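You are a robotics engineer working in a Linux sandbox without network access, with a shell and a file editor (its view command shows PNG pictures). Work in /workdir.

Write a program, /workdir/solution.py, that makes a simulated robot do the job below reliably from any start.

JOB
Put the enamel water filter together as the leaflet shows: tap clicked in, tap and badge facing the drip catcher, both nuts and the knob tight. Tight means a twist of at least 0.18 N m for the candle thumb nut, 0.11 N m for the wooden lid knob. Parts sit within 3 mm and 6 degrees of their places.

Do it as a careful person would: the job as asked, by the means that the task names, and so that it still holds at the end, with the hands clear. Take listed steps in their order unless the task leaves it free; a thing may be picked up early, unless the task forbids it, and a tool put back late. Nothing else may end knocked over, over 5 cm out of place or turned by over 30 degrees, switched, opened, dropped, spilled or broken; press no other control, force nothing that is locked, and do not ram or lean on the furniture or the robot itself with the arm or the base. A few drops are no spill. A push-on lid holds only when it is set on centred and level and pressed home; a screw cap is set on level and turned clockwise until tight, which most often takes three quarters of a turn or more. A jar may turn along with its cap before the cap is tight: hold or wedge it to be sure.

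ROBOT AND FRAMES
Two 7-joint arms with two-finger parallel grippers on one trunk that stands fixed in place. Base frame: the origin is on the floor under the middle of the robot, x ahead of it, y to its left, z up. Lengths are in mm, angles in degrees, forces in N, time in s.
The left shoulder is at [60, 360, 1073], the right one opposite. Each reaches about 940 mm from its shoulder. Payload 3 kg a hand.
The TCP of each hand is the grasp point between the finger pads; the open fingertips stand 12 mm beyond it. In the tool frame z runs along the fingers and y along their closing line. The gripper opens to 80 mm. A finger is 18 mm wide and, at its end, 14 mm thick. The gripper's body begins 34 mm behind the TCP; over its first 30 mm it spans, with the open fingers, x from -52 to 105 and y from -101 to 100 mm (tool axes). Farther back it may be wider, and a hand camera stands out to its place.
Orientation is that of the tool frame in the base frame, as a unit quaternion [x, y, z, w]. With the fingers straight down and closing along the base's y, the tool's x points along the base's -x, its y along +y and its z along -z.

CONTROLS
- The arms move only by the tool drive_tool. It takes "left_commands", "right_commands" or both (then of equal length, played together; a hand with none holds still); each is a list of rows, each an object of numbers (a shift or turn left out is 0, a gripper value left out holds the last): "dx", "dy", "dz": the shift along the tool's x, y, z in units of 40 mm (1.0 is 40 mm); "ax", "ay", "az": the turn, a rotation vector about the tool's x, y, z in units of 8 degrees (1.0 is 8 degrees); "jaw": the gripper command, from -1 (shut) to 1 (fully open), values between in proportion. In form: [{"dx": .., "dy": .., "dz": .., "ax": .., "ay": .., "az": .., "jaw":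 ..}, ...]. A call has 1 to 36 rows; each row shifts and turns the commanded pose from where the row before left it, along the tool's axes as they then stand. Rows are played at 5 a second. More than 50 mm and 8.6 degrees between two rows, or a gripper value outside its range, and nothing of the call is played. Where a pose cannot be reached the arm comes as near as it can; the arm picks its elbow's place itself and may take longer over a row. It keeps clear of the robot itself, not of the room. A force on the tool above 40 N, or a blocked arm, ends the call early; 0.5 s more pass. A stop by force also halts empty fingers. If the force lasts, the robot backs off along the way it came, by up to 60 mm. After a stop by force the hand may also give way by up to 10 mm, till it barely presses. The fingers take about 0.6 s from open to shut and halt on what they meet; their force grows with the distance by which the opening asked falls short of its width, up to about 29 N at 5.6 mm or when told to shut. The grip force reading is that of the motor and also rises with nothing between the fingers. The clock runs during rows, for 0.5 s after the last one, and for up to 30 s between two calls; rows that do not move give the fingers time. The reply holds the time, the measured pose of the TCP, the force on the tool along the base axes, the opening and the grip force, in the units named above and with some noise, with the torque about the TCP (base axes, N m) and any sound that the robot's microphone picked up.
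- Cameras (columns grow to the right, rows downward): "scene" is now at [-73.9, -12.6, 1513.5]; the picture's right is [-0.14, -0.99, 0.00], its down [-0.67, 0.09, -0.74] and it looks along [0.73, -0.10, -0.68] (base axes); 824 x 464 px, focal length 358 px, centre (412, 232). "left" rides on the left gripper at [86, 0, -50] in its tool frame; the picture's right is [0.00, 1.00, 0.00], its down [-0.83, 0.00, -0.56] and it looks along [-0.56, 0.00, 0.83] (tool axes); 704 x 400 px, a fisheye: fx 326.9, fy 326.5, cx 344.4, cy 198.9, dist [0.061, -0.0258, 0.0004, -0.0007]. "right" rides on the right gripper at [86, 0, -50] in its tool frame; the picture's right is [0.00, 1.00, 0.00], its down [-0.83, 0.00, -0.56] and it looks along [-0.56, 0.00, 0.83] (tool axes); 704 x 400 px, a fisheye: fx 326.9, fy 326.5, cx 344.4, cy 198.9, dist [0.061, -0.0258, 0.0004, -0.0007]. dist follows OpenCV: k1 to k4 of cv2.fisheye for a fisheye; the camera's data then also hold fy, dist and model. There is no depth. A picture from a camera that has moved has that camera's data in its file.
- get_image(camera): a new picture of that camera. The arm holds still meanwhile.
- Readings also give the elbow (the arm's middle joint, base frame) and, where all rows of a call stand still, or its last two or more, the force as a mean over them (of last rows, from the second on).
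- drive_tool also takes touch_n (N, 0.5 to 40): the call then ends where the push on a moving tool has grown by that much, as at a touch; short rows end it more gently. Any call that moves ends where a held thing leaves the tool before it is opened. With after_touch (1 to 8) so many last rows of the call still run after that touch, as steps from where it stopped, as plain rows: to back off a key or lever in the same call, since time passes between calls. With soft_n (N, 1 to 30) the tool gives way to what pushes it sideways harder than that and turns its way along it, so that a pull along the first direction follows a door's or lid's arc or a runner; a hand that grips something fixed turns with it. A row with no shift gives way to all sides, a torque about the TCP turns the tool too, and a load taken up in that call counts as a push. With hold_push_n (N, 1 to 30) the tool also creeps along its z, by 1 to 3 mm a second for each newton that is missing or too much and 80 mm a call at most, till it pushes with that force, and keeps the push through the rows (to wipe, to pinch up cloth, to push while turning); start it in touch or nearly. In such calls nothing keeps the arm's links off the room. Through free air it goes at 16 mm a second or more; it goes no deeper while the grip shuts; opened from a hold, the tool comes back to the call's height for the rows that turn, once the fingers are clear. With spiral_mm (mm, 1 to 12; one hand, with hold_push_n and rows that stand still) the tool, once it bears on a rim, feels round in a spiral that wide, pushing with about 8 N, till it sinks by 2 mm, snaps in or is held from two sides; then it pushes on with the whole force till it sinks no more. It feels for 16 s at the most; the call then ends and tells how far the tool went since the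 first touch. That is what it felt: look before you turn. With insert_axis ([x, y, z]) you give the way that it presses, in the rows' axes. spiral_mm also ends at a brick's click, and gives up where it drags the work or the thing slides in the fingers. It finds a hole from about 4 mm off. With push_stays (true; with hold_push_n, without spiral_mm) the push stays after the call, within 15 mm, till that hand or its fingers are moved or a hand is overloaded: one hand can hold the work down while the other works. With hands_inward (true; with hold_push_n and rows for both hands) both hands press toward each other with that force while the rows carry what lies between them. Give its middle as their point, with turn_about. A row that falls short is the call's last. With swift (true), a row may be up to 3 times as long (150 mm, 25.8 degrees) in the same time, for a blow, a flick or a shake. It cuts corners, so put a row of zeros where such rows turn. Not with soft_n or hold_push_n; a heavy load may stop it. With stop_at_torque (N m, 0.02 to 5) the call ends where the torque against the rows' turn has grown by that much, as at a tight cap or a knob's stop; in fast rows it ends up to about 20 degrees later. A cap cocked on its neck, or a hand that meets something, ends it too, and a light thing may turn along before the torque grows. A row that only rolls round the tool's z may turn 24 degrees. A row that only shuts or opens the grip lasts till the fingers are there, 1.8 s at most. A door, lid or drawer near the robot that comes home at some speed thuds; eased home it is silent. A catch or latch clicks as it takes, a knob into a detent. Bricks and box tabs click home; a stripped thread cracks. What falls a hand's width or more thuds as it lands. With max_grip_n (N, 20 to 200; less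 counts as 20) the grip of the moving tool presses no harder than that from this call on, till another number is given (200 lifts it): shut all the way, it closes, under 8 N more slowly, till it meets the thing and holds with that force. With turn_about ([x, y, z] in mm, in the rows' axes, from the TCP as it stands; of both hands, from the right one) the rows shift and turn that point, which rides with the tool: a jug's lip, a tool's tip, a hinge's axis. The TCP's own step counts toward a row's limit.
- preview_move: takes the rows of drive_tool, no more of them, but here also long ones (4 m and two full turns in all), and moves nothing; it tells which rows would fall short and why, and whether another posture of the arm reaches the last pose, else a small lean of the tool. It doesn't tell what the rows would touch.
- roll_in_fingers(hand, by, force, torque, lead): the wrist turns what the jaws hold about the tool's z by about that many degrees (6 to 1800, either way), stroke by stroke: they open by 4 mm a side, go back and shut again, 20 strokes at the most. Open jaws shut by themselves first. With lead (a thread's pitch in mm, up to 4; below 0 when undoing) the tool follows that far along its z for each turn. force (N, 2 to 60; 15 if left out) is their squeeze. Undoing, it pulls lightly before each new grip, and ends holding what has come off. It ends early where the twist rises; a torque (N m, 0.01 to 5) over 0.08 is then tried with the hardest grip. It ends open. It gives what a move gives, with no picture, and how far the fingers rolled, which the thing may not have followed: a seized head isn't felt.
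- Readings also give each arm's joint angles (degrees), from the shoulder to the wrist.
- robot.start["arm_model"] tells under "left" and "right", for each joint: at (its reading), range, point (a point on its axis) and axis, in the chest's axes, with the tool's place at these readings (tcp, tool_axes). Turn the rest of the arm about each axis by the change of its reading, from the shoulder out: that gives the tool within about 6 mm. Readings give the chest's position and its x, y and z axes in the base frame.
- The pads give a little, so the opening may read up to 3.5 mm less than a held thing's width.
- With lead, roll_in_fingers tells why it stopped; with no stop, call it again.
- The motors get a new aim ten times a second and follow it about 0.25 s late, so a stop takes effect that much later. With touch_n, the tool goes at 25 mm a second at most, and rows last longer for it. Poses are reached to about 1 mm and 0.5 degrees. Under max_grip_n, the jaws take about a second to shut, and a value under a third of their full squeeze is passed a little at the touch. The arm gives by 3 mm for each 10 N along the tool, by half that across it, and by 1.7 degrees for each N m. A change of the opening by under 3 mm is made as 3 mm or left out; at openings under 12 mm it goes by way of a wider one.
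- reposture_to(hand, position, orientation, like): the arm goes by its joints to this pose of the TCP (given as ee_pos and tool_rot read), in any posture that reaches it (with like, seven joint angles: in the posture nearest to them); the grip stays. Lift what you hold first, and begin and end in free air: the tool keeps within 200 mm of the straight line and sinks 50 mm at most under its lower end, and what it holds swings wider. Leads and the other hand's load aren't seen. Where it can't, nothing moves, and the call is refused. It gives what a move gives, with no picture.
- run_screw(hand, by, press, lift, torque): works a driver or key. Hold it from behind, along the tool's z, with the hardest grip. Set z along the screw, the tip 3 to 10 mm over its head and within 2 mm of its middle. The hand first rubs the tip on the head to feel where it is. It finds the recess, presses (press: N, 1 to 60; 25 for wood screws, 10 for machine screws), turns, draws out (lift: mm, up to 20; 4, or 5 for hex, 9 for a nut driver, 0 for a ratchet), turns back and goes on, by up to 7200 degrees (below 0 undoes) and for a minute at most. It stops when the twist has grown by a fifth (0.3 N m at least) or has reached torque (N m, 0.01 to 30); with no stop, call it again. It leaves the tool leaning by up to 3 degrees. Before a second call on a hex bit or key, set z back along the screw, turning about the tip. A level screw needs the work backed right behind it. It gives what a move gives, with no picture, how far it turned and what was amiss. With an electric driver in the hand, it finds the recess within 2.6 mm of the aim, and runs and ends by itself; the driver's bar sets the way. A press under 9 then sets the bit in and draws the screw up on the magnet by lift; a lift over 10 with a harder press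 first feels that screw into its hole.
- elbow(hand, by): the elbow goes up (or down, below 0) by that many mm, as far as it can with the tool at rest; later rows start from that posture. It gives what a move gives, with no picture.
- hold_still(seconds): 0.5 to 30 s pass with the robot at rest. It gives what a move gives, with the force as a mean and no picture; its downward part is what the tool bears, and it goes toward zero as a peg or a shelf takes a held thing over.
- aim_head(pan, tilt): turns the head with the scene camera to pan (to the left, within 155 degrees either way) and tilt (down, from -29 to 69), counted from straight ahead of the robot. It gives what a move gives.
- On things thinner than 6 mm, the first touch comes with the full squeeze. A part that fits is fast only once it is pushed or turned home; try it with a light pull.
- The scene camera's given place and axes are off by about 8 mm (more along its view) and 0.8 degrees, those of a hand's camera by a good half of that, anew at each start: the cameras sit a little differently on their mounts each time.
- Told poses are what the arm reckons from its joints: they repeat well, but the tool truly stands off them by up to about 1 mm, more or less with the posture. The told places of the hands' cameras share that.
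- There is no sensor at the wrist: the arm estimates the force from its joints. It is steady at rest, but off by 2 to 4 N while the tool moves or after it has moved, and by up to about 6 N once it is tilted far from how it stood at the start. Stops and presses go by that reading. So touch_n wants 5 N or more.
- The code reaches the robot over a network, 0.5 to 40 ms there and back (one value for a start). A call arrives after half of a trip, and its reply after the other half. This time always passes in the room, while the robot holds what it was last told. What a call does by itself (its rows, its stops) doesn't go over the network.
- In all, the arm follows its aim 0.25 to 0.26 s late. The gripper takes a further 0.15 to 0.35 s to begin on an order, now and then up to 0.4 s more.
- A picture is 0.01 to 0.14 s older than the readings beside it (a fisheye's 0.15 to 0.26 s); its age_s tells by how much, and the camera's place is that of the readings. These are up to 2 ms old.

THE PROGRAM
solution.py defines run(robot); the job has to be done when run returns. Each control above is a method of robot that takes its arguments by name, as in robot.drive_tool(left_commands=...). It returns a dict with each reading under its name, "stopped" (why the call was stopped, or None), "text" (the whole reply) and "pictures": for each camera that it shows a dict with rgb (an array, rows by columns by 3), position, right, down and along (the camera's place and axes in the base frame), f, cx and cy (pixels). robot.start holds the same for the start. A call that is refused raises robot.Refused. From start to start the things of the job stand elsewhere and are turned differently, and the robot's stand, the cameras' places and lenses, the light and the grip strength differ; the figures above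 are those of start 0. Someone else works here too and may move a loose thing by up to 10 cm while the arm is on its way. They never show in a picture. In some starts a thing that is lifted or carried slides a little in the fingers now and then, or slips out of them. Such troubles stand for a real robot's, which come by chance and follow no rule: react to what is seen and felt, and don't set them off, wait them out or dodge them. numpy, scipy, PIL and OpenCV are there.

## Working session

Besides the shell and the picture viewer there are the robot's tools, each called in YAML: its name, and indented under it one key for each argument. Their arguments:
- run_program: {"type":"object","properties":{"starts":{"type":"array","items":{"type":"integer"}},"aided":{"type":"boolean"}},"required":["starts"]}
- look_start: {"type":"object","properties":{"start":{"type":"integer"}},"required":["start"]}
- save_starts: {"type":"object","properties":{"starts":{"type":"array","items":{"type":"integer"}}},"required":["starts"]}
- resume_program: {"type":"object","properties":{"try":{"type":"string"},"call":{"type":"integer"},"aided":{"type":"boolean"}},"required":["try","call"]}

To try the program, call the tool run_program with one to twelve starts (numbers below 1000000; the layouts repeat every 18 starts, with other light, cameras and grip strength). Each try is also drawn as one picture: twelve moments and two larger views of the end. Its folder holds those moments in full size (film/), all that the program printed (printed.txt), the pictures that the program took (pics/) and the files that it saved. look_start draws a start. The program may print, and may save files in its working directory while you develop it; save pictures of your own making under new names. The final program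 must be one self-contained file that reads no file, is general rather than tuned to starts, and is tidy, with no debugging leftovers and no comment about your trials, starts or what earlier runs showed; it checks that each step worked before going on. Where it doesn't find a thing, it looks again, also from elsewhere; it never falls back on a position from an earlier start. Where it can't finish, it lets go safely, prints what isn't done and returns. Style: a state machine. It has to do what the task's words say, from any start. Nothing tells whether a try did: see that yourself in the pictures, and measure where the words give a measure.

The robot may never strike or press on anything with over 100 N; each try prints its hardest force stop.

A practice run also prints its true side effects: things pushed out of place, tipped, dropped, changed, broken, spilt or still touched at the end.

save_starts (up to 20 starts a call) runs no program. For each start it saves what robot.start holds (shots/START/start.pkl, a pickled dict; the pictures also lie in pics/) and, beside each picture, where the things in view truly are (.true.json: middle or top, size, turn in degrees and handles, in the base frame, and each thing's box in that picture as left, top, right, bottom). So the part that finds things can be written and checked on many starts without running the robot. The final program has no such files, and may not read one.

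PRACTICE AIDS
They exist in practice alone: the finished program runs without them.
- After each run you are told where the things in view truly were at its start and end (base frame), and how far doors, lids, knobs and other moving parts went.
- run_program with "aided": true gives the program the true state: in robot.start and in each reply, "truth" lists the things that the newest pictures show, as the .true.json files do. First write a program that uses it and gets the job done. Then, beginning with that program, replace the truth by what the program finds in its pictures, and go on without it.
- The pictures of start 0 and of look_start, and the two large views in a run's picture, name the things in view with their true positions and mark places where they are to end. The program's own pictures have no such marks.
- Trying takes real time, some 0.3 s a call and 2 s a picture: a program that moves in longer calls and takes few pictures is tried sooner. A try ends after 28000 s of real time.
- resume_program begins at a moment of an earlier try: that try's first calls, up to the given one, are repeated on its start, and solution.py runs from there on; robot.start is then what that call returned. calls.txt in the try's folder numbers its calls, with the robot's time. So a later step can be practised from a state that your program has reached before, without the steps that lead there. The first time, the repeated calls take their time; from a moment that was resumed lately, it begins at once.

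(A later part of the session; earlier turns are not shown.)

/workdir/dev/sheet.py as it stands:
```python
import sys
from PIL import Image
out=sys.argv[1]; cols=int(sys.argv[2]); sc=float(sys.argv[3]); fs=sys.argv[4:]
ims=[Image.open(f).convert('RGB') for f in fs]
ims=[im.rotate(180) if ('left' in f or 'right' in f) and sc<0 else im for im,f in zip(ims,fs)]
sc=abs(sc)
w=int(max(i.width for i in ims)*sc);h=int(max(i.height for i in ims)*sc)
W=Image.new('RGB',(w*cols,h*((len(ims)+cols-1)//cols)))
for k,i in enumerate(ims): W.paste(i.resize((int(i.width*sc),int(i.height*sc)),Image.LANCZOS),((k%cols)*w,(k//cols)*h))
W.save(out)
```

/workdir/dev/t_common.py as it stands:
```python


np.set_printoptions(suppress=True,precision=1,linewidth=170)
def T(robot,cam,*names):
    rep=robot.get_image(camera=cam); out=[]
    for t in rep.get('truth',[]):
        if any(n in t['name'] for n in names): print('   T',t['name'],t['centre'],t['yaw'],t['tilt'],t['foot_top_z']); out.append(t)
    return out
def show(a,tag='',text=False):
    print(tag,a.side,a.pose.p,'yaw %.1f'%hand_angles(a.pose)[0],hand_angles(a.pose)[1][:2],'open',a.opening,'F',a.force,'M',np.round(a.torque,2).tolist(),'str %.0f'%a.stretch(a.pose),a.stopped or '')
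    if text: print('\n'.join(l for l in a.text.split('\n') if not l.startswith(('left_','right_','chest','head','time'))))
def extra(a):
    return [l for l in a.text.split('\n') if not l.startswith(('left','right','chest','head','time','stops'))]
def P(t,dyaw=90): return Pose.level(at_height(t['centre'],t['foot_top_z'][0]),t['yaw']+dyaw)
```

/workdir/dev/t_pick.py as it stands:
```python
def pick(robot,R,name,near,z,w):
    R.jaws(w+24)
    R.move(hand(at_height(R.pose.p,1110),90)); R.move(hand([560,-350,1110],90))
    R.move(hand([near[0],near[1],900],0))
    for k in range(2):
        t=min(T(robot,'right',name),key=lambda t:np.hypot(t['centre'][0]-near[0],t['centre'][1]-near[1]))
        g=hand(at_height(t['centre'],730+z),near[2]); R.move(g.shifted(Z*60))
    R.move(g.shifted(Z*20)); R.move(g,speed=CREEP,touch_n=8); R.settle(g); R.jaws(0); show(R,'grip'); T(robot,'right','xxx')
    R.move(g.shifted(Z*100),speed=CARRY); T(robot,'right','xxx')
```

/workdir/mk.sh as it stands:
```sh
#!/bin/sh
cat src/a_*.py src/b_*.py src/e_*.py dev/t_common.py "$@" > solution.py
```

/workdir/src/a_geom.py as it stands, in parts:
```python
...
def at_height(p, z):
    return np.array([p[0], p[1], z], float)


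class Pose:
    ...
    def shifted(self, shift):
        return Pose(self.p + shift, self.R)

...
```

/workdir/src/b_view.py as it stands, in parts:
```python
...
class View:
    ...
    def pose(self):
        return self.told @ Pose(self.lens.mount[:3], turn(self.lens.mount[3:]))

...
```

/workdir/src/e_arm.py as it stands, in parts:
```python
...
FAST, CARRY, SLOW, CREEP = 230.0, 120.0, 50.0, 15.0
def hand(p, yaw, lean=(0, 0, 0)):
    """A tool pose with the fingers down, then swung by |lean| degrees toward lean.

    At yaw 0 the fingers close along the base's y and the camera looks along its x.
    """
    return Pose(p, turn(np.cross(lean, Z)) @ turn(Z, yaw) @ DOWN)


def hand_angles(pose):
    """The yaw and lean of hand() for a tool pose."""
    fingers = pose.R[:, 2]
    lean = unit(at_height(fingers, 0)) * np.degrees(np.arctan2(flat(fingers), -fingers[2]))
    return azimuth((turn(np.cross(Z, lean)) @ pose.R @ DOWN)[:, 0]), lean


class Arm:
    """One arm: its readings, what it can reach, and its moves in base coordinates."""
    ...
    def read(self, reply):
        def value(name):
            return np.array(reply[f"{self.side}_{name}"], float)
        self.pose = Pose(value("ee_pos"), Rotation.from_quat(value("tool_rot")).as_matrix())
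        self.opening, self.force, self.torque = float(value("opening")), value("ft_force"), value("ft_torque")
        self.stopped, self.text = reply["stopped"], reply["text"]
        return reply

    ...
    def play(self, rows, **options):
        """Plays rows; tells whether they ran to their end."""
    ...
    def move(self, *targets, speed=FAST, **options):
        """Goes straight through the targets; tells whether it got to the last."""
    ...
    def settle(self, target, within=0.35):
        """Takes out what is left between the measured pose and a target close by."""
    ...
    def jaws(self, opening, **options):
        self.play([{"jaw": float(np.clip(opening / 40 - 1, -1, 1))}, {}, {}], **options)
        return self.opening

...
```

resume_program:
  try: "runs/017_start3"
  call: 195
  aided: true

```text
start 3: the program ran to its end; ended at 351 s after 66 calls; force stops 0; side effects: wf candle1 broken; wf nut1 is still touched; picture: runs/018_start3/film.png
truly, at the start (base frame, mm): oak filter stand middle [749.0, -21.0, 767.0], turned -86.0 degrees; drip catcher middle [644.0, 161.0, 741.0], turned -108.0 degrees; enamel tank middle [867.0, 218.0, 790.0], turned -79.0 degrees; enamel top chamber middle [886.0, -240.0, 790.0], turned -1.0 degrees; candle seal middle [680.0, -347.0, 735.0], turned 58.0 degrees; filter candle middle [733.0, -210.0, 766.0], turned -129.0 degrees; candle seal middle [753.0, -481.0, 735.0], turned 164.0 degrees; filter candle middle [592.0, -249.0, 766.0], turned 36.0 degrees; enamel lid middle [799.0, 433.0, 755.0], turned 178.0 degrees; push-in tap middle [682.0, 292.0, 772.0], turned -95.0 degrees; candle thumb nut middle [619.0, -171.0, 737.0], turned -117.0 degrees; candle thumb nut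 middle [626.0, -448.0, 737.0], turned 77.0 degrees; wooden lid knob middle [755.0, -311.0, 741.0], turned 12.0 degrees; tap rest middle [674.0, 293.0, 742.0], turned -95.0 degrees
truly, at the end (base frame, mm): oak filter stand middle [674.0, -45.0, 767.0], turned -88.0 degrees; drip catcher middle [774.0, 262.0, 741.0], turned -99.0 degrees; enamel tank middle [652.0, 138.0, 816.0], turned -150.0 degrees; enamel top chamber middle [589.0, 247.0, 815.0], turned -142.0 degrees; candle seal middle [636.0, 238.0, 790.0], turned 38.0 degrees; filter candle middle [733.0, -210.0, 766.0], turned -129.0 degrees; candle seal middle [753.0, -481.0, 735.0], turned 164.0 degrees; filter candle middle [-921.0, 9963.0, -60017.0], turned -138.0 degrees; enamel lid middle [799.0, 433.0, 755.0], turned 178.0 degrees; push-in tap middle [568.0, 67.0, 767.0], turned -149.0 degrees; candle thumb nut middle [619.0, -171.0, 737.0], turned -117.0 degrees; candle thumb nut middle [715.0, -4.0, 1006.0], turned 166.0 degrees; wooden lid knob middle [755.0, -311.0, 741.0], turned 12.0 degrees; tap rest middle [674.0, 293.0, 742.0], turned -95.0 degrees
7 F [ 0.4 -1.9 -1.6] M [0.24, -0.01, 0.03] str 461 
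   T filter candle [733.0, -210.0, 766.0] -129.0 0 [730.0, 802.0]
   T filter candle [716.0, -2.0, 1081.0] 126.0 1 [1045.0, 1117.0]
   T filter candle [733.0, -210.0, 766.0] -129.0 0 [730.0, 802.0]
   T filter candle [715.0, -3.0, 1058.0] 126.0 0 [1022.0, 1094.0]
down right [ 715.7   -3.4 1072.2] yaw 90.0 [ 0.2 -0.1] open 42.7 F [ 0.6 -1.  -1.8] M [-0.07, 0.05, 0.01] str 689 
[]
   T filter candle [733.0, -210.0, 766.0] -129.0 0 [730.0, 802.0]
   T filter candle [715.0, -3.0, 1040.0] 126.0 0 [1004.0, 1076.0]
down right [ 715.8   -3.3 1003.3] yaw 90.0 [ 0.2 -0.1] open 42.7 F [ 0.   0.5 -1.2] M [0.06, 0.02, 0.07] str 672 
[]
   T filter candle [733.0, -210.0, 766.0] -129.0 0 [730.0, 802.0]
   T filter candle [715.0, -3.0, 971.0] 126.0 0 [935.0, 1007.0]
down right [715.4  -3.2 998.3] yaw 90.0 [ 0.2 -0.1] open 42.7 F [0.4 0.3 0.2] M [0.04, 0.01, 0.07] str 671 stopped in row 10 (right hand): the force on the tool changed by as much as was asked; the commanded pose now lies on the row's line, as far along as the tool got
["stopped in row 10 (right hand): the force on the tool changed by as much as was asked; the commanded pose now lies on the row's line, as far along as the tool got"]
   T filter candle [733.0, -210.0, 766.0] -129.0 0 [730.0, 802.0]
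   T filter candle [715.0, -3.0, 966.0] 126.0 0 [930.0, 1002.0]
[]
[]
   T enamel top chamber [717.0, -43.0, 966.0] -87.0 0 [906.0, 1026.0]
   T filter candle [733.0, -210.0, 766.0] -129.0 0 [730.0, 802.0]
   T filter candle [715.0, -3.0, 966.0] 126.0 0 [930.0, 1002.0]
   T candle thumb nut [619.0, -171.0, 737.0] -117.0 0 [730.0, 744.0]
   T candle thumb nut [626.0, -448.0, 737.0] 77.0 0 [730.0, 744.0]
   T candle thumb nut [619.0, -171.0, 737.0] -117.0 0 [730.0, 744.0]
   T candle thumb nut [626.0, -448.0, 737.0] 77.0 0 [730.0, 744.0]
grip right [ 626.5 -448.1  744. ] yaw 0.1 [0.1 0. ] open 28.3 F [-0.7 -1.4  0.1] M [-0.02, -0.05, 0.1] str 500 
   T candle thumb nut [619.0, -171.0, 737.0] -117.0 0 [730.0, 744.0]
   T candle thumb nut [715.0, -4.0, 1045.0] 167.0 0 [1038.0, 1052.0]
   T candle thumb nut [619.0, -171.0, 737.0] -117.0 0 [730.0, 744.0]
   T candle thumb nut [715.0, -4.0, 1026.0] 167.0 0 [1019.0, 1033.0]
down right [ 715.    -4.2 1013.3] yaw 90.0 [-0.2 -0.2] open 28.3 F [ 0.2 -0.5 -0.4] M [0.12, 0.04, 0.08] str 675 
[]
   T candle thumb nut [619.0, -171.0, 737.0] -117.0 0 [730.0, 744.0]
   T candle thumb nut [715.0, -4.0, 1006.0] 166.0 0 [999.0, 1013.0]
```

```bash
cd /workdir; cat runs/018_start3/printed.txt | cut -c1-170 | head -24; tail -1 runs/018_start3/calls.txt; python dev/sheet.py pics/o.png 3 -0.95 $(ls runs/018_start3/pics/*.png | tail -17 | sed -n '3p;5,6p;9,10p;13p;15,17p')
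```

```text
   T filter candle [733.0, -210.0, 766.0] -129.0 0 [730.0, 802.0]
   T filter candle [592.0, -249.0, 766.0] 36.0 0 [730.0, 802.0]
   T filter candle [733.0, -210.0, 766.0] -129.0 0 [730.0, 802.0]
   T filter candle [592.0, -249.0, 766.0] 36.0 0 [730.0, 802.0]
grip right [ 592.1 -249.   798.5] yaw -0.0 [-0.1 -0.2] open 42.7 F [ 0.4 -1.9 -1.6] M [0.24, -0.01, 0.03] str 461 
   T filter candle [733.0, -210.0, 766.0] -129.0 0 [730.0, 802.0]
   T filter candle [716.0, -2.0, 1081.0] 126.0 1 [1045.0, 1117.0]
   T filter candle [733.0, -210.0, 766.0] -129.0 0 [730.0, 802.0]
   T filter candle [715.0, -3.0, 1058.0] 126.0 0 [1022.0, 1094.0]
down right [ 715.7   -3.4 1072.2] yaw 90.0 [ 0.2 -0.1] open 42.7 F [ 0.6 -1.  -1.8] M [-0.07, 0.05, 0.01] str 689 
[]
   T filter candle [733.0, -210.0, 766.0] -129.0 0 [730.0, 802.0]
   T filter candle [715.0, -3.0, 1040.0] 126.0 0 [1004.0, 1076.0]
down right [ 715.8   -3.3 1003.3] yaw 90.0 [ 0.2 -0.1] open 42.7 F [ 0.   0.5 -1.2] M [0.06, 0.02, 0.07] str 672 
[]
   T filter candle [733.0, -210.0, 766.0] -129.0 0 [730.0, 802.0]
   T filter candle [715.0, -3.0, 971.0] 126.0 0 [935.0, 1007.0]
down right [715.4  -3.2 998.3] yaw 90.0 [ 0.2 -0.1] open 42.7 F [0.4 0.3 0.2] M [0.04, 0.01, 0.07] str 671 stopped in row 10 (right hand): the force on the tool changed b
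["stopped in row 10 (right hand): the force on the tool changed by as much as was asked; the commanded pose now lies on the row's line, as far along as the tool got"]
   T filter candle [733.0, -210.0, 766.0] -129.0 0 [730.0, 802.0]
   T filter candle [715.0, -3.0, 966.0] 126.0 0 [930.0, 1002.0]
[]
[]
   T enamel top chamber [717.0, -43.0, 966.0] -87.0 0 [906.0, 1026.0]
261 351.0 s get_image
```

View /workdir/pics/o.png

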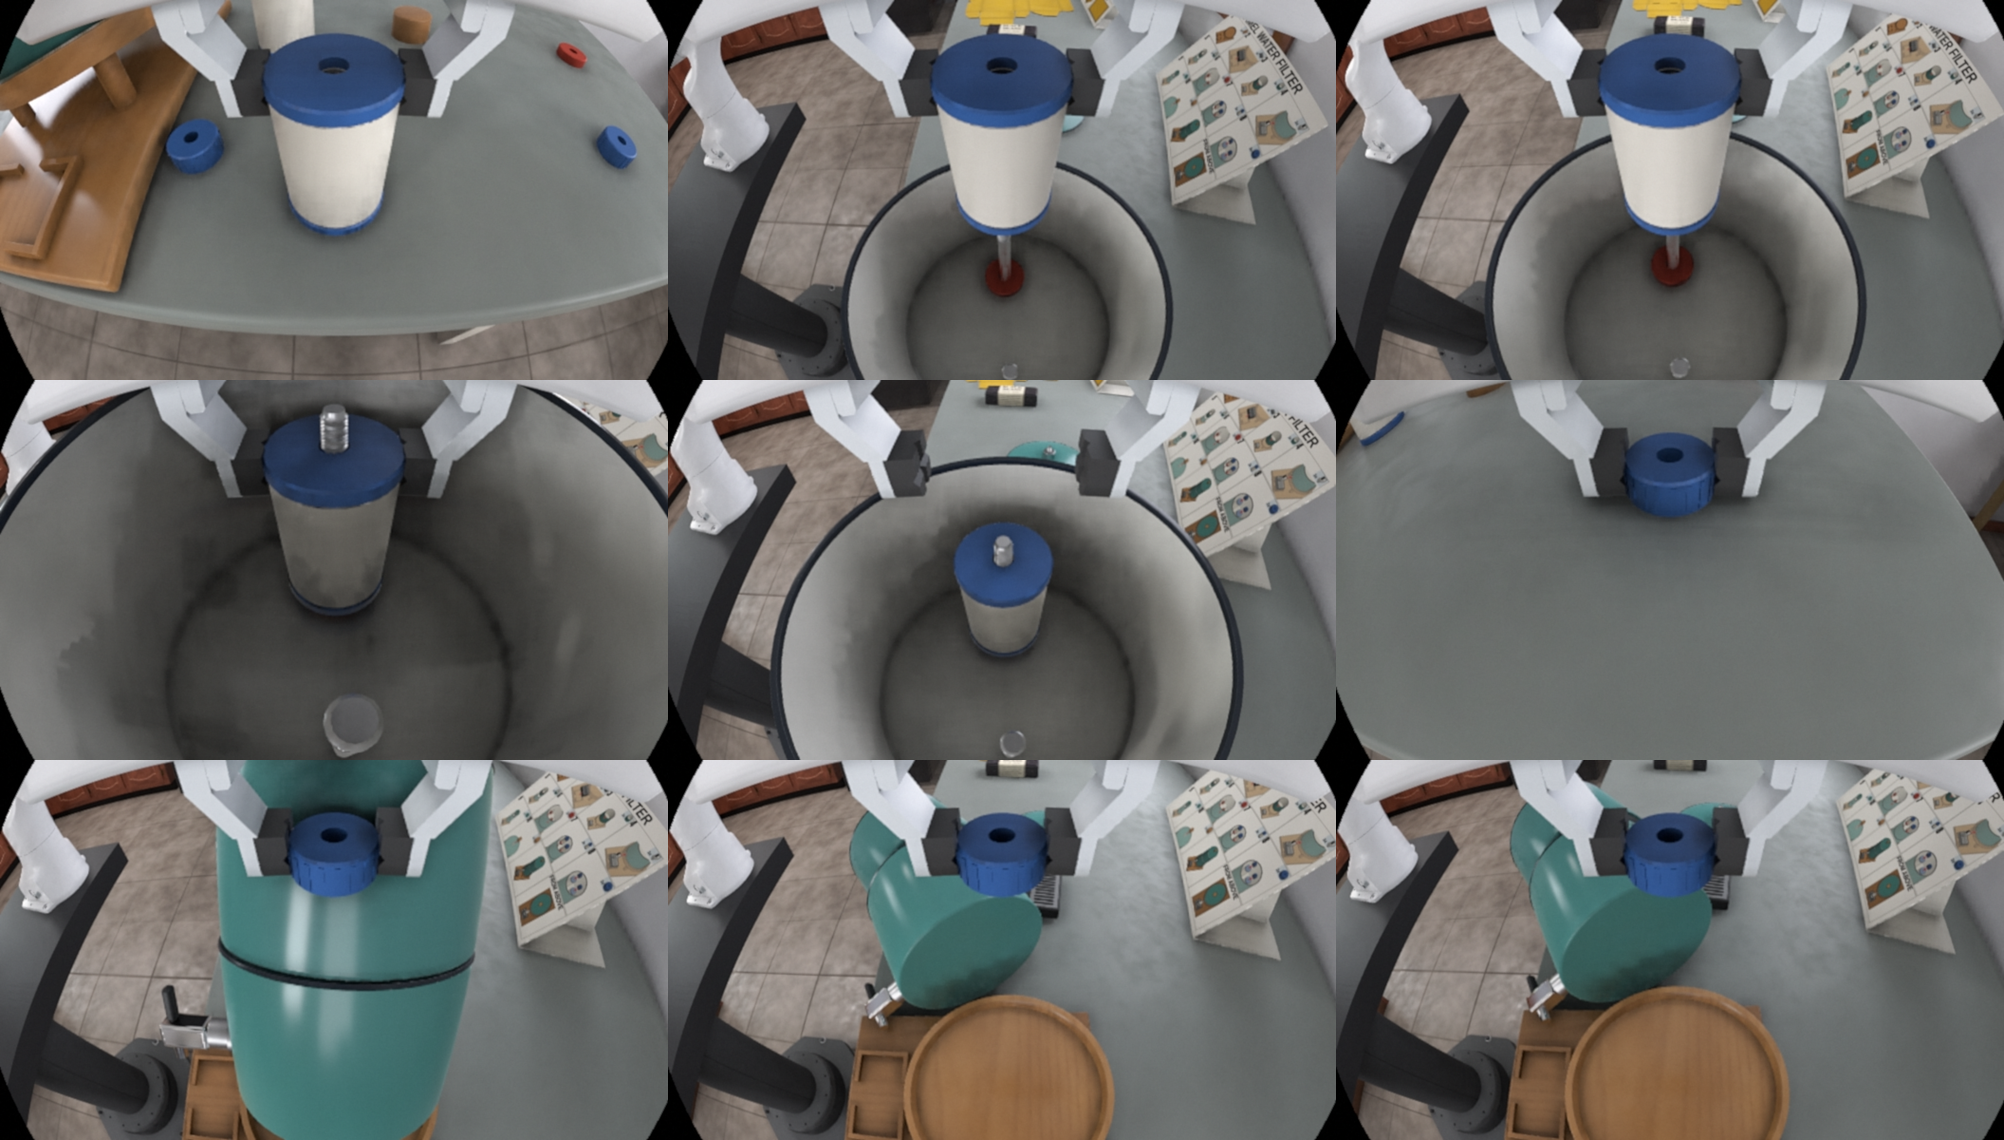

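```bash
cd /workdir; tail -26 runs/018_start3/calls.txt | tr '\n' ';'; sed -n '1,10p' dev/t8.py > dev/t_pick.py; cat > dev/t9.py <<'E'
def run(robot):
    L,R=Arm(robot,'left'),Arm(robot,'right')
    rod=np.array([715.4,-3.8,1014])
    show(R,'start')
    R.move(hand([560,-300,1090],90),speed=CARRY)
    g=hand(rod+Z*13.5,90)
    R.move(hand(at_height(g.p,1090),90),speed=CARRY); R.move(g.shifted(Z*25),speed=SLOW); R.settle(R.aim); T(robot,'right','thumb nut')
    R.move(g.shifted(Z*5),speed=SLOW); R.settle(R.aim); T(robot,'right','thumb nut')
    R.move(g.shifted(-Z*14),speed=4,touch_n=6); show(R,'down'); print(extra(R)); T(robot,'right','thumb nut')
E
./mk.sh dev/t_pick.py dev/t9.py
```

```text
236 320.2 s get_image;237 321.1 s drive_tool;238 322.0 s drive_tool;239 324.2 s drive_tool;240 325.1 s drive_tool;241 326.0 s drive_tool;242 326.9 s drive_tool;243 327.9 s drive_tool;244 329.4 s drive_tool;245 329.4 s get_image;246 331.1 s drive_tool;247 331.1 s get_image;248 336.3 s drive_tool;249 337.8 s drive_tool;250 338.7 s drive_tool;251 339.6 s drive_tool;252 340.6 s drive_tool;253 340.6 s get_image;254 341.7 s drive_tool;255 342.7 s drive_tool;256 343.6 s drive_tool;257 344.5 s drive_tool;258 345.4 s drive_tool;259 345.4 s get_image;260 351.0 s drive_tool;261 351.0 s get_image;
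```

resume_program:
  try: "runs/018_start3"
  call: 247
  aided: true

```text
start 3: the program ran to its end; ended at 353 s after 16 calls; force stops 0; side effects: wf nut1 is still touched; picture: runs/019_start3/film.png
truly, at the start (base frame, mm): oak filter stand middle [749.0, -21.0, 767.0], turned -86.0 degrees; drip catcher middle [644.0, 161.0, 741.0], turned -108.0 degrees; enamel tank middle [867.0, 218.0, 790.0], turned -79.0 degrees; enamel top chamber middle [886.0, -240.0, 790.0], turned -1.0 degrees; candle seal middle [680.0, -347.0, 735.0], turned 58.0 degrees; filter candle middle [733.0, -210.0, 766.0], turned -129.0 degrees; candle seal middle [753.0, -481.0, 735.0], turned 164.0 degrees; filter candle middle [592.0, -249.0, 766.0], turned 36.0 degrees; enamel lid middle [799.0, 433.0, 755.0], turned 178.0 degrees; push-in tap middle [682.0, 292.0, 772.0], turned -95.0 degrees; candle thumb nut middle [619.0, -171.0, 737.0], turned -117.0 degrees; candle thumb nut middle [626.0, -448.0, 737.0], turned 77.0 degrees; wooden lid knob middle [755.0, -311.0, 741.0], turned 12.0 degrees; tap rest middle [674.0, 293.0, 742.0], turned -95.0 degrees
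truly, at the end (base frame, mm): oak filter stand middle [674.0, -45.0, 767.0], turned -88.0 degrees; drip catcher middle [712.0, 225.0, 741.0], turned -104.0 degrees; enamel tank middle [716.0, -43.0, 856.0], turned -88.0 degrees; enamel top chamber middle [717.0, -43.0, 966.0], turned -87.0 degrees; filter candle middle [733.0, -210.0, 766.0], turned -129.0 degrees; candle seal middle [753.0, -481.0, 735.0], turned 164.0 degrees; filter candle middle [716.0, -2.0, 966.0], turned 126.0 degrees; enamel lid middle [799.0, 433.0, 755.0], turned 178.0 degrees; push-in tap middle [597.0, -46.0, 837.0], turned -88.0 degrees; candle thumb nut middle [619.0, -171.0, 737.0], turned -117.0 degrees; candle thumb nut middle [716.0, -4.0, 1016.0], turned 166.0 degrees; wooden lid knob middle [755.0, -311.0, 741.0], turned 12.0 degrees; tap rest middle [674.0, 293.0, 742.0], turned -95.0 degrees
start right [ 625.7 -447.5  843.5] yaw 0.0 [0.1 0. ] open 28.3 F [-1.  -1.3 -0.3] M [0.04, -0.28, -0.14] str 485 
   T candle thumb nut [619.0, -171.0, 737.0] -117.0 0 [730.0, 744.0]
   T candle thumb nut [715.0, -4.0, 1046.0] 166.0 0 [1039.0, 1053.0]
   T candle thumb nut [619.0, -171.0, 737.0] -117.0 0 [730.0, 744.0]
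   T candle thumb nut [716.0, -4.0, 1026.0] 166.0 0 [1019.0, 1033.0]
down right [ 715.7   -3.9 1023.9] yaw 89.6 [0.1 0.4] open 28.3 F [ 0.2 -0.7  1. ] M [0.02, -0.07, 0.2] str 676 stopped in row 17 (right hand): the force on the tool changed by as much as was asked; the commanded pose now lies on the row's line, as far along as the tool got
["stopped in row 17 (right hand): the force on the tool changed by as much as was asked; the commanded pose now lies on the row's line, as far along as the tool got"]
   T candle thumb nut [619.0, -171.0, 737.0] -117.0 0 [730.0, 744.0]
   T candle thumb nut [716.0, -4.0, 1016.0] 166.0 0 [1009.0, 1023.0]
```

```bash
cd /workdir; tail -1 runs/019_start3/calls.txt; python dev/sheet.py pics/o.png 3 -0.95 $(ls runs/019_start3/pics/*.png | tail -3)
```

```text
263 352.7 s get_image
```

```bash
cd /workdir; cat > dev/t10.py <<'E'
def run(robot):
    L,R=Arm(robot,'left'),Arm(robot,'right')
    for k in range(3):
        R.play([{'az':2.0}]*4+[{}],hold_push_n=5,stop_at_torque=0.3); show(R,'turn'); print(extra(R)); T(robot,'right','thumb nut')
        if k==1: break
    for k in range(6):
        rep=R.read(robot.roll_in_fingers(hand='right',by=360,force=15,torque=0.25,lead=1.25)); show(R,'roll'); print(extra(R)); print([k for k in rep if not k.startswith(('left','right'))]); T(robot,'right','thumb nut','chamber')
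E
./mk.sh dev/t_pick.py dev/t10.py
```

```text
(no output)
```

resume_program:
  try: "runs/019_start3"
  call: 263
  aided: true

```text
start 3: the program ran to its end; ended at 528 s after 16 calls; force stops 0; side effects: none; picture: runs/020_start3/film.png
truly, at the start (base frame, mm): oak filter stand middle [749.0, -21.0, 767.0], turned -86.0 degrees; drip catcher middle [644.0, 161.0, 741.0], turned -108.0 degrees; enamel tank middle [867.0, 218.0, 790.0], turned -79.0 degrees; enamel top chamber middle [886.0, -240.0, 790.0], turned -1.0 degrees; candle seal middle [680.0, -347.0, 735.0], turned 58.0 degrees; filter candle middle [733.0, -210.0, 766.0], turned -129.0 degrees; candle seal middle [753.0, -481.0, 735.0], turned 164.0 degrees; filter candle middle [592.0, -249.0, 766.0], turned 36.0 degrees; enamel lid middle [799.0, 433.0, 755.0], turned 178.0 degrees; push-in tap middle [682.0, 292.0, 772.0], turned -95.0 degrees; candle thumb nut middle [619.0, -171.0, 737.0], turned -117.0 degrees; candle thumb nut middle [626.0, -448.0, 737.0], turned 77.0 degrees; wooden lid knob middle [755.0, -311.0, 741.0], turned 12.0 degrees; tap rest middle [674.0, 293.0, 742.0], turned -95.0 degrees
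truly, at the end (base frame, mm): oak filter stand middle [674.0, -46.0, 767.0], turned -88.0 degrees; drip catcher middle [712.0, 225.0, 741.0], turned -104.0 degrees; enamel tank middle [715.0, -44.0, 856.0], turned -90.0 degrees; enamel top chamber middle [714.0, -44.0, 966.0], turned -95.0 degrees; filter candle middle [733.0, -210.0, 766.0], turned -129.0 degrees; candle seal middle [753.0, -481.0, 735.0], turned 164.0 degrees; filter candle middle [717.0, -4.0, 966.0], turned 118.0 degrees; enamel lid middle [799.0, 433.0, 755.0], turned 178.0 degrees; push-in tap middle [597.0, -44.0, 837.0], turned -90.0 degrees; candle thumb nut middle [619.0, -171.0, 737.0], turned -117.0 degrees; candle thumb nut middle [717.0, -6.0, 1009.0], turned 148.0 degrees; wooden lid knob middle [755.0, -311.0, 741.0], turned 12.0 degrees; tap rest middle [674.0, 293.0, 742.0], turned -95.0 degrees
, 'strokes: 3']
['stopped', 'text', 'time', 'chest position', 'chest axes', 'head pan, tilt', 'stops so far', 'fingers rolled', 'strokes', 'truth', 'pictures']
   T enamel top chamber [717.0, -42.0, 966.0] -89.0 0 [906.0, 1026.0]
   T candle thumb nut [619.0, -171.0, 737.0] -117.0 0 [730.0, 744.0]
   T candle thumb nut [716.0, -3.0, 1013.0] 33.0 0 [1006.0, 1020.0]
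roll right [ 716.2   -4.2 1019.9] yaw -39.3 [0.7 0.3] open 44.4 F [-0.1 -1.7  0.3] M [0.09, 0.0, -0.02] str 673 
['fingers rolled: 360.0', 'strokes: 3']
['stopped', 'text', 'time', 'chest position', 'chest axes', 'head pan, tilt', 'stops so far', 'fingers rolled', 'strokes', 'truth', 'pictures']
   T enamel top chamber [717.0, -43.0, 966.0] -89.0 0 [906.0, 1026.0]
   T candle thumb nut [619.0, -171.0, 737.0] -117.0 0 [730.0, 744.0]
   T candle thumb nut [716.0, -4.0, 1012.0] 33.0 0 [1005.0, 1019.0]
roll right [ 717.4   -4.4 1018.6] yaw -39.6 [1. 0.] open 44.2 F [ 0.8 -2.1  0. ] M [0.05, 0.06, 0.08] str 673 
['fingers rolled: 360.0', 'strokes: 3']
['stopped', 'text', 'time', 'chest position', 'chest axes', 'head pan, tilt', 'stops so far', 'fingers rolled', 'strokes', 'truth', 'pictures']
   T enamel top chamber [717.0, -43.0, 966.0] -89.0 0 [906.0, 1026.0]
   T candle thumb nut [619.0, -171.0, 737.0] -117.0 0 [730.0, 744.0]
   T candle thumb nut [716.0, -4.0, 1011.0] 32.0 0 [1004.0, 1018.0]
roll right [ 716.6   -4.  1017.5] yaw -39.6 [ 0.8 -0.3] open 44.2 F [ 0.9 -0.9 -0.6] M [0.11, 0.1, 0.06] str 674 
['fingers rolled: 360.0', 'strokes: 3']
['stopped', 'text', 'time', 'chest position', 'chest axes', 'head pan, tilt', 'stops so far', 'fingers rolled', 'strokes', 'truth', 'pictures']
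   T enamel top chamber [717.0, -43.0, 966.0] -90.0 0 [906.0, 1026.0]
   T candle thumb nut [619.0, -171.0, 737.0] -117.0 0 [730.0, 744.0]
   T candle thumb nut [717.0, -4.0, 1010.0] 32.0 0 [1003.0, 1017.0]
roll right [ 717.6   -4.4 1016.7] yaw 75.4 [ 0.6 -0.2] open 44.4 F [-2.3 -1.  -0.4] M [0.06, -0.26, 0.06] str 675 the twist at the wrist rose to the torque asked for
['fingers rolled: 224.0', 'strokes: 4', 'stopped: the twist at the wrist rose to the torque asked for']
['stopped', 'text', 'time', 'chest position', 'chest axes', 'head pan, tilt', 'stops so far', 'fingers rolled', 'strokes', 'truth', 'pictures']
   T enamel top chamber [714.0, -44.0, 966.0] -95.0 0 [906.0, 1026.0]
   T candle thumb nut [619.0, -171.0, 737.0] -117.0 0 [730.0, 744.0]
   T candle thumb nut [717.0, -6.0, 1009.0] 148.0 0 [1002.0, 1016.0]
```

```bash
cd /workdir; grep -v '619.0' runs/020_start3/printed.txt | cut -c1-420; tail -16 runs/020_start3/calls.txt | tr '\n' ';'
```

```text
turn right [ 716.2   -3.7 1023.3] yaw 25.7 [0.3 0.1] open 28.3 F [-2.2 -0.3  5.9] M [-0.18, -0.06, 0.11] str 676 
[]
   T candle thumb nut [716.0, -4.0, 1016.0] 102.0 0 [1009.0, 1023.0]
turn right [ 716.1   -3.9 1023.1] yaw -38.4 [0.  0.1] open 28.3 F [-0.9 -1.6  2.7] M [0.05, 0.0, 0.13] str 677 
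[]
   T candle thumb nut [716.0, -4.0, 1016.0] 38.0 0 [1009.0, 1023.0]
roll right [ 715.8   -3.3 1022.6] yaw -38.5 [0.4 0.7] open 44.4 F [-0.7 -0.6 -1.3] M [-0.02, -0.15, 0.07] str 674 
['fingers rolled: 360.0', 'strokes: 3']
['stopped', 'text', 'time', 'chest position', 'chest axes', 'head pan, tilt', 'stops so far', 'fingers rolled', 'strokes', 'truth', 'pictures']
   T enamel top chamber [717.0, -42.0, 966.0] -88.0 0 [906.0, 1026.0]
   T candle thumb nut [716.0, -3.0, 1015.0] 36.0 0 [1008.0, 1022.0]
roll right [ 716.8   -3.9 1021.2] yaw -39.2 [0.8 0.6] open 44.2 F [-0.4 -1.   0.4] M [0.01, -0.19, -0.01] str 673 
['fingers rolled: 360.0', 'strokes: 3']
['stopped', 'text', 'time', 'chest position', 'chest axes', 'head pan, tilt', 'stops so far', 'fingers rolled', 'strokes', 'truth', 'pictures']
   T enamel top chamber [717.0, -42.0, 966.0] -89.0 0 [906.0, 1026.0]
   T candle thumb nut [716.0, -3.0, 1013.0] 33.0 0 [1006.0, 1020.0]
roll right [ 716.2   -4.2 1019.9] yaw -39.3 [0.7 0.3] open 44.4 F [-0.1 -1.7  0.3] M [0.09, 0.0, -0.02] str 673 
['fingers rolled: 360.0', 'strokes: 3']
['stopped', 'text', 'time', 'chest position', 'chest axes', 'head pan, tilt', 'stops so far', 'fingers rolled', 'strokes', 'truth', 'pictures']
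   T enamel top chamber [717.0, -43.0, 966.0] -89.0 0 [906.0, 1026.0]
   T candle thumb nut [716.0, -4.0, 1012.0] 33.0 0 [1005.0, 1019.0]
roll right [ 717.4   -4.4 1018.6] yaw -39.6 [1. 0.] open 44.2 F [ 0.8 -2.1  0. ] M [0.05, 0.06, 0.08] str 673 
['fingers rolled: 360.0', 'strokes: 3']
['stopped', 'text', 'time', 'chest position', 'chest axes', 'head pan, tilt', 'stops so far', 'fingers rolled', 'strokes', 'truth', 'pictures']
   T enamel top chamber [717.0, -43.0, 966.0] -89.0 0 [906.0, 1026.0]
   T candle thumb nut [716.0, -4.0, 1011.0] 32.0 0 [1004.0, 1018.0]
roll right [ 716.6   -4.  1017.5] yaw -39.6 [ 0.8 -0.3] open 44.2 F [ 0.9 -0.9 -0.6] M [0.11, 0.1, 0.06] str 674 
['fingers rolled: 360.0', 'strokes: 3']
['stopped', 'text', 'time', 'chest position', 'chest axes', 'head pan, tilt', 'stops so far', 'fingers rolled', 'strokes', 'truth', 'pictures']
   T enamel top chamber [717.0, -43.0, 966.0] -90.0 0 [906.0, 1026.0]
   T candle thumb nut [717.0, -4.0, 1010.0] 32.0 0 [1003.0, 1017.0]
roll right [ 717.6   -4.4 1016.7] yaw 75.4 [ 0.6 -0.2] open 44.4 F [-2.3 -1.  -0.4] M [0.06, -0.26, 0.06] str 675 the twist at the wrist rose to the torque asked for
['fingers rolled: 224.0', 'strokes: 4', 'stopped: the twist at the wrist rose to the torque asked for']
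['stopped', 'text', 'time', 'chest position', 'chest axes', 'head pan, tilt', 'stops so far', 'fingers rolled', 'strokes', 'truth', 'pictures']
   T enamel top chamber [714.0, -44.0, 966.0] -95.0 0 [906.0, 1026.0]
   T candle thumb nut [717.0, -6.0, 1009.0] 148.0 0 [1002.0, 1016.0]
264 354.3 s drive_tool;265 354.3 s get_image;266 355.8 s drive_tool;267 355.9 s get_image;268 383.0 s roll_in_fingers;269 383.0 s get_image;270 411.0 s roll_in_fingers;271 411.1 s get_image;272 438.9 s roll_in_fingers;273 438.9 s get_image;274 466.6 s roll_in_fingers;275 466.7 s get_image;276 494.5 s roll_in_fingers;277 494.5 s get_image;278 528.1 s roll_in_fingers;279 528.1 s get_image;
```

```bash
cd /workdir; cat > dev/t10.py <<'E'
def run(robot):
    L,R=Arm(robot,'left'),Arm(robot,'right')
    R.move(hand([716.4,-4.0,1019],200)); R.settle(R.aim); R.jaws(0); show(R,'grip'); print(robot.hold_still(seconds=0.5)['right_gripper_force'])
    R.play([{'az':2.0}]*6+[{}],hold_push_n=10,stop_at_torque=0.15); show(R,'turn'); print(extra(R)); T(robot,'right','chamber')
    for k in range(22):
        R.play([{'az':0.5}]*2+[{}]*2,hold_push_n=12); show(R,'turn'); t=[t for t in robot.get_image(camera='right')['truth'] if ('chamber' in t['name'] or 'nut' in t['name']) and t['centre'][2]>900]; print('      ',[(x['centre'],x['yaw']) for x in t],extra(R))
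E
./mk.sh dev/t_pick.py dev/t10.py
```

```text
(no output)
```

resume_program:
  try: "runs/020_start3"
  call: 277
  aided: true

```text
start 3: the program ran to its end; ended at 541 s after 53 calls; force stops 0; side effects: wf nut1 is still touched; picture: runs/021_start3/film.png
truly, at the start (base frame, mm): oak filter stand middle [749.0, -21.0, 767.0], turned -86.0 degrees; drip catcher middle [644.0, 161.0, 741.0], turned -108.0 degrees; enamel tank middle [867.0, 218.0, 790.0], turned -79.0 degrees; enamel top chamber middle [886.0, -240.0, 790.0], turned -1.0 degrees; candle seal middle [680.0, -347.0, 735.0], turned 58.0 degrees; filter candle middle [733.0, -210.0, 766.0], turned -129.0 degrees; candle seal middle [753.0, -481.0, 735.0], turned 164.0 degrees; filter candle middle [592.0, -249.0, 766.0], turned 36.0 degrees; enamel lid middle [799.0, 433.0, 755.0], turned 178.0 degrees; push-in tap middle [682.0, 292.0, 772.0], turned -95.0 degrees; candle thumb nut middle [619.0, -171.0, 737.0], turned -117.0 degrees; candle thumb nut middle [626.0, -448.0, 737.0], turned 77.0 degrees; wooden lid knob middle [755.0, -311.0, 741.0], turned 12.0 degrees; tap rest middle [674.0, 293.0, 742.0], turned -95.0 degrees
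truly, at the end (base frame, mm): oak filter stand middle [674.0, -45.0, 767.0], turned -88.0 degrees; drip catcher middle [712.0, 225.0, 741.0], turned -104.0 degrees; enamel tank middle [716.0, -43.0, 856.0], turned -89.0 degrees; enamel top chamber middle [716.0, -41.0, 966.0], turned -91.0 degrees; filter candle middle [733.0, -210.0, 766.0], turned -129.0 degrees; candle seal middle [753.0, -481.0, 735.0], turned 164.0 degrees; filter candle middle [716.0, -1.0, 966.0], turned 122.0 degrees; enamel lid middle [799.0, 433.0, 755.0], turned 178.0 degrees; push-in tap middle [598.0, -45.0, 837.0], turned -89.0 degrees; candle thumb nut middle [619.0, -171.0, 737.0], turned -117.0 degrees; candle thumb nut middle [716.0, -2.0, 1009.0], turned 145.0 degrees; wooden lid knob middle [755.0, -311.0, 741.0], turned 12.0 degrees; tap rest middle [674.0, 293.0, 742.0], turned -95.0 degrees
717.0, -3.0, 1009.0], -137.0)] []
turn right [ 717.1   -3.7 1017.9] yaw 24.1 [0.3 0.2] open 29.0 F [-1.1 -1.6 12.2] M [-0.09, -0.13, 0.14] str 675 
       [([717.0, -42.0, 966.0], -90.0), ([717.0, -3.0, 1009.0], -145.0)] []
turn right [ 717.1   -3.7 1017.8] yaw 16.1 [0.3 0.2] open 29.0 F [-1.7  0.1 12. ] M [-0.2, -0.25, 0.15] str 675 
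       [([717.0, -42.0, 966.0], -90.0), ([717.0, -3.0, 1009.0], -153.0)] []
turn right [ 717.2   -3.7 1017.8] yaw 8.0 [0.3 0.1] open 29.0 F [-1.1 -1.4 11.4] M [-0.2, -0.28, 0.05] str 675 
       [([717.0, -42.0, 966.0], -90.0), ([717.0, -3.0, 1009.0], -161.0)] []
turn right [ 717.1   -3.8 1017.7] yaw 0.1 [0.3 0.2] open 29.0 F [ 1.1  0.7 11.8] M [-0.18, -0.13, -0.05] str 675 
       [([717.0, -42.0, 966.0], -90.0), ([717.0, -3.0, 1009.0], -169.0)] []
turn right [ 717.1   -3.7 1017.7] yaw -7.8 [0.4 0.1] open 29.0 F [-0.4 -1.9 11.8] M [-0.01, -0.08, -0.05] str 675 
       [([717.0, -42.0, 966.0], -90.0), ([717.0, -3.0, 1009.0], -177.0)] []
turn right [ 717.2   -3.4 1017.7] yaw -16.1 [0.5 0. ] open 29.0 F [-2.6 -0.8 11.9] M [0.04, -0.29, 0.08] str 675 
       [([717.0, -42.0, 966.0], -90.0), ([717.0, -3.0, 1009.0], 175.0)] []
turn right [ 717.2   -3.5 1017.7] yaw -23.8 [0.4 0. ] open 29.0 F [-1.9 -2.  12.7] M [-0.2, -0.03, 0.02] str 676 
       [([717.0, -42.0, 966.0], -90.0), ([717.0, -3.0, 1009.0], 167.0)] []
turn right [ 717.2   -3.4 1017.6] yaw -31.9 [0.3 0. ] open 29.0 F [-0.9 -0.9 11.7] M [-0.11, -0.05, 0.16] str 676 
       [([717.0, -42.0, 966.0], -90.0), ([717.0, -3.0, 1009.0], 159.0)] []
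turn right [ 717.2   -3.5 1017.4] yaw -39.8 [ 0.2 -0.1] open 29.0 F [-0.4 -1.1 11.2] M [-0.08, -0.26, 0.35] str 676 
       [([717.0, -42.0, 966.0], -90.0), ([717.0, -3.0, 1009.0], 152.0)] []
turn right [ 717.2   -3.7 1016.3] yaw -47.5 [0.3 0.1] open 29.3 F [ 0.7 -1.9 11.2] M [-0.05, -0.03, 0.3] str 675 
       [([717.0, -42.0, 966.0], -90.0), ([717.0, -3.0, 1009.0], 152.0)] []
turn right [ 718.    -5.  1016.1] yaw -55.8 [0.1 0.2] open 28.8 F [ 2.4 -1.5 12.1] M [-0.14, 0.05, 0.22] str 676 
       [([717.0, -42.0, 966.0], -90.0), ([717.0, -3.0, 1009.0], 152.0)] []
turn right [ 717.9   -5.9 1016.3] yaw -63.8 [ 0.3 -0. ] open 28.1 F [ 2.4 -2.1 11.9] M [-0.31, 0.04, 0.21] str 675 
       [([717.0, -42.0, 966.0], -90.0), ([717.0, -3.0, 1009.0], 151.0)] []
turn right [ 717.5   -5.2 1016.3] yaw -71.0 [0.3 0.1] open 28.1 F [-1.9 -1.5 12.4] M [-0.27, 0.06, 0.34] str 675 
       [([716.0, -41.0, 966.0], -91.0), ([716.0, -2.0, 1009.0], 145.0)] []
```

```bash
cd /workdir; head -26 runs/021_start3/printed.txt | cut -c1-220
```

```text
grip right [ 716.5   -3.9 1018.8] yaw -160.1 [ 0.  -0.2] open 29.0 F [-0.9 -0.7 -0.5] M [0.09, -0.16, 0.05] str 677 
26.8
turn right [ 716.7   -3.4 1018.5] yaw 103.8 [0.2 0. ] open 29.0 F [-3.5 -1.1 10.7] M [-0.24, -0.12, 0.05] str 676 
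[]
   T enamel top chamber [717.0, -42.0, 966.0] -90.0 0 [906.0, 1026.0]
turn right [ 716.7   -3.4 1018.4] yaw 95.8 [0.4 0.3] open 29.0 F [-2.5 -2.6 11.5] M [0.05, -0.01, 0.2] str 675 
       [([717.0, -42.0, 966.0], -90.0), ([717.0, -3.0, 1009.0], -72.0)] []
turn right [ 717.1   -3.6 1018.2] yaw 88.2 [ 0.2 -0. ] open 29.0 F [-4.2 -1.5 12.1] M [-0.03, -0.18, 0.12] str 676 
       [([717.0, -42.0, 966.0], -90.0), ([717.0, -3.0, 1009.0], -80.0)] []
turn right [ 717.1   -3.6 1018.1] yaw 79.9 [0.2 0.1] open 29.0 F [ 0.9 -1.3 11.4] M [0.19, -0.19, 0.03] str 676 
       [([717.0, -42.0, 966.0], -90.0), ([717.0, -3.0, 1009.0], -88.0)] []
turn right [ 717.1   -3.7 1018.1] yaw 71.7 [0.5 0.3] open 29.0 F [ 0.   1.1 12. ] M [-0.07, -0.27, 0.11] str 675 
       [([717.0, -42.0, 966.0], -90.0), ([717.0, -3.0, 1009.0], -97.0)] []
turn right [ 717.1   -3.7 1018. ] yaw 63.9 [0.4 0.1] open 29.0 F [-0.5  0.7 11.8] M [-0.02, -0.11, 0.02] str 675 
       [([717.0, -42.0, 966.0], -90.0), ([717.0, -3.0, 1009.0], -104.0)] []
turn right [ 717.1   -3.6 1018. ] yaw 55.9 [0.4 0.2] open 29.0 F [-2.4 -1.1 12.3] M [-0.1, -0.19, 0.02] str 675 
       [([717.0, -42.0, 966.0], -90.0), ([717.0, -3.0, 1009.0], -112.0)] []
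turn right [ 717.1   -3.7 1018. ] yaw 48.1 [0.5 0.1] open 29.0 F [ 1.6  1.7 11.8] M [-0.1, -0.08, 0.17] str 675 
       [([717.0, -42.0, 966.0], -90.0), ([717.0, -3.0, 1009.0], -120.0)] []
turn right [ 717.1   -3.7 1018. ] yaw 39.8 [0.3 0.1] open 29.0 F [-1.7 -1.3 11. ] M [0.14, -0.15, 0.17] str 675 
       [([717.0, -42.0, 966.0], -90.0), ([717.0, -3.0, 1009.0], -129.0)] []
turn right [ 717.1   -3.8 1017.9] yaw 32.0 [0.4 0.2] open 29.0 F [ 0.9  1.2 12.5] M [-0.16, -0.08, 0.14] str 675 
       [([717.0, -42.0, 966.0], -90.0), ([717.0, -3.0, 1009.0], -137.0)] []
turn right [ 717.1   -3.7 1017.9] yaw 24.1 [0.3 0.2] open 29.0 F [-1.1 -1.6 12.2] M [-0.09, -0.13, 0.14] str 675 
       [([717.0, -42.0, 966.0], -90.0), ([717.0, -3.0, 1009.0], -145.0)] []
turn right [ 717.1   -3.7 1017.8] yaw 16.1 [0.3 0.2] open 29.0 F [-1.7  0.1 12. ] M [-0.2, -0.25, 0.15] str 675 
```

```bash
cd /workdir; cat > dev/t10.py <<'E'
def st(robot,R,n=3):
    m=[R.read(robot.hold_still(seconds=1.0))['right_ft_torque'][2] for k in range(n)]
    t=[t for t in robot.get_image(camera='right')['truth'] if ('chamber' in t['name'] or 'nut' in t['name'] or 'tank' in t['name']) and t['centre'][2]>800]
    y=[x['yaw'] for x in t]
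    print('yaw %.0f'%hand_angles(R.pose)[0],R.pose.p,R.opening,R.force,'Mz',m,y,'rel',(y[-1]-y[-2])%360,extra(R))
def run(robot):
    L,R=Arm(robot,'left'),Arm(robot,'right')
    R.move(hand([716.6,-3.6,1016.5],200)); R.settle(R.aim); st(robot,R); R.jaws(0); st(robot,R)
    R.play([{'az':2.0,'dz':0.0014}]*13+[{}]); st(robot,R)
    for k in range(14):
        R.play([{'az':0.25}]*2+[{}]); st(robot,R)
E
./mk.sh dev/t_pick.py dev/t10.py
```

```text
(no output)
```

resume_program:
  try: "runs/020_start3"
  call: 277
  aided: true

```text
start 3: the program ran to its end; ended at 604 s after 89 calls; force stops 0; side effects: wf nut1 is still touched; picture: runs/022_start3/film.png
truly, at the start (base frame, mm): oak filter stand middle [749.0, -21.0, 767.0], turned -86.0 degrees; drip catcher middle [644.0, 161.0, 741.0], turned -108.0 degrees; enamel tank middle [867.0, 218.0, 790.0], turned -79.0 degrees; enamel top chamber middle [886.0, -240.0, 790.0], turned -1.0 degrees; candle seal middle [680.0, -347.0, 735.0], turned 58.0 degrees; filter candle middle [733.0, -210.0, 766.0], turned -129.0 degrees; candle seal middle [753.0, -481.0, 735.0], turned 164.0 degrees; filter candle middle [592.0, -249.0, 766.0], turned 36.0 degrees; enamel lid middle [799.0, 433.0, 755.0], turned 178.0 degrees; push-in tap middle [682.0, 292.0, 772.0], turned -95.0 degrees; candle thumb nut middle [619.0, -171.0, 737.0], turned -117.0 degrees; candle thumb nut middle [626.0, -448.0, 737.0], turned 77.0 degrees; wooden lid knob middle [755.0, -311.0, 741.0], turned 12.0 degrees; tap rest middle [674.0, 293.0, 742.0], turned -95.0 degrees
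truly, at the end (base frame, mm): oak filter stand middle [674.0, -46.0, 767.0], turned -88.0 degrees; drip catcher middle [712.0, 225.0, 741.0], turned -104.0 degrees; enamel tank middle [715.0, -44.0, 856.0], turned -90.0 degrees; enamel top chamber middle [713.0, -44.0, 966.0], turned -97.0 degrees; filter candle middle [733.0, -210.0, 766.0], turned -129.0 degrees; candle seal middle [753.0, -481.0, 735.0], turned 164.0 degrees; filter candle middle [718.0, -4.0, 966.0], turned 116.0 degrees; enamel lid middle [799.0, 433.0, 755.0], turned 178.0 degrees; push-in tap middle [596.0, -44.0, 837.0], turned -90.0 degrees; candle thumb nut middle [619.0, -171.0, 737.0], turned -117.0 degrees; candle thumb nut middle [718.0, -5.0, 1009.0], turned 141.0 degrees; wooden lid knob middle [755.0, -311.0, 741.0], turned 12.0 degrees; tap rest middle [674.0, 293.0, 742.0], turned -95.0 degrees
yaw -160 [ 716.9   -3.8 1017. ] 44.2 [-1.9 -0.8  0.1] Mz [0.04, 0.04, 0.03] [-89.0, -90.0, 32.0] rel 122.0 []
yaw -160 [ 717.    -3.9 1017. ] 29.0 [-2.4 -0.8  0. ] Mz [0.04, 0.0, 0.03] [-89.0, -89.0, 32.0] rel 121.0 []
yaw -8 [ 716.4   -3.3 1016.6] 29.0 [0.4 2.5 1.3] Mz [0.08, 0.08, 0.11] [-89.0, -90.0, -176.0] rel 274.0 []
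yaw -12 [ 716.4   -3.3 1016.5] 29.0 [-0.1  0.6  2.9] Mz [0.08, 0.07, 0.07] [-89.0, -90.0, 180.0] rel 270.0 []
yaw -16 [ 716.4   -3.4 1016.5] 29.0 [-1.3  1.8  1.2] Mz [0.18, 0.19, 0.18] [-89.0, -90.0, 176.0] rel 266.0 []
yaw -19 [ 716.4   -3.4 1016.5] 29.0 [-0.1  1.1  1.2] Mz [0.18, 0.18, 0.18] [-89.0, -90.0, 172.0] rel 262.0 []
yaw -24 [ 716.4   -3.4 1016.5] 29.0 [1.4 0.2 2.5] Mz [0.12, 0.1, 0.11] [-89.0, -90.0, 168.0] rel 258.0 []
yaw -28 [ 716.5   -3.4 1016.5] 29.0 [0.1 1.3 2.4] Mz [0.19, 0.19, 0.17] [-89.0, -90.0, 164.0] rel 254.0 []
yaw -32 [ 716.5   -3.5 1016.5] 29.0 [-0.2  0.   3.8] Mz [0.18, 0.15, 0.13] [-89.0, -90.0, 160.0] rel 250.0 []
yaw -36 [ 716.7   -3.6 1016.5] 29.0 [-0.7  0.   2.5] Mz [0.17, 0.11, 0.13] [-89.0, -91.0, 156.0] rel 247.0 []
yaw -40 [ 716.8   -3.9 1016.5] 29.0 [ 0.6 -0.7  3.2] Mz [0.21, 0.16, 0.13] [-89.0, -93.0, 152.0] rel 245.0 []
yaw -44 [ 716.8   -4.1 1016.5] 29.0 [1.5 0.  3.1] Mz [0.26, 0.19, 0.17] [-89.0, -94.0, 148.0] rel 242.0 []
yaw -48 [ 717.5   -4.4 1016.3] 29.0 [ 2.5 -0.4  1.3] Mz [0.35, 0.29, 0.34] [-89.0, -95.0, 145.0] rel 240.0 []
yaw -52 [ 717.5   -4.6 1016.3] 29.3 [ 2.2 -1.1  2.9] Mz [0.27, 0.19, 0.22] [-90.0, -96.0, 143.0] rel 239.0 []
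yaw -56 [ 717.7   -4.1 1016.3] 29.3 [3.9 0.7 1.5] Mz [0.26, 0.3, 0.23] [-90.0, -97.0, 142.0] rel 239.0 []
yaw -59 [ 717.2   -3.7 1016.3] 29.3 [ 5.5  0.7 -0.7] Mz [0.26, 0.28, 0.24] [-90.0, -97.0, 141.0] rel 238.0 []
yaw -64 [ 717.    -3.2 1016.4] 29.0 [3.4 0.3 2.5] Mz [0.14, 0.13, 0.06] [-90.0, -97.0, 141.0] rel 238.0 []
```

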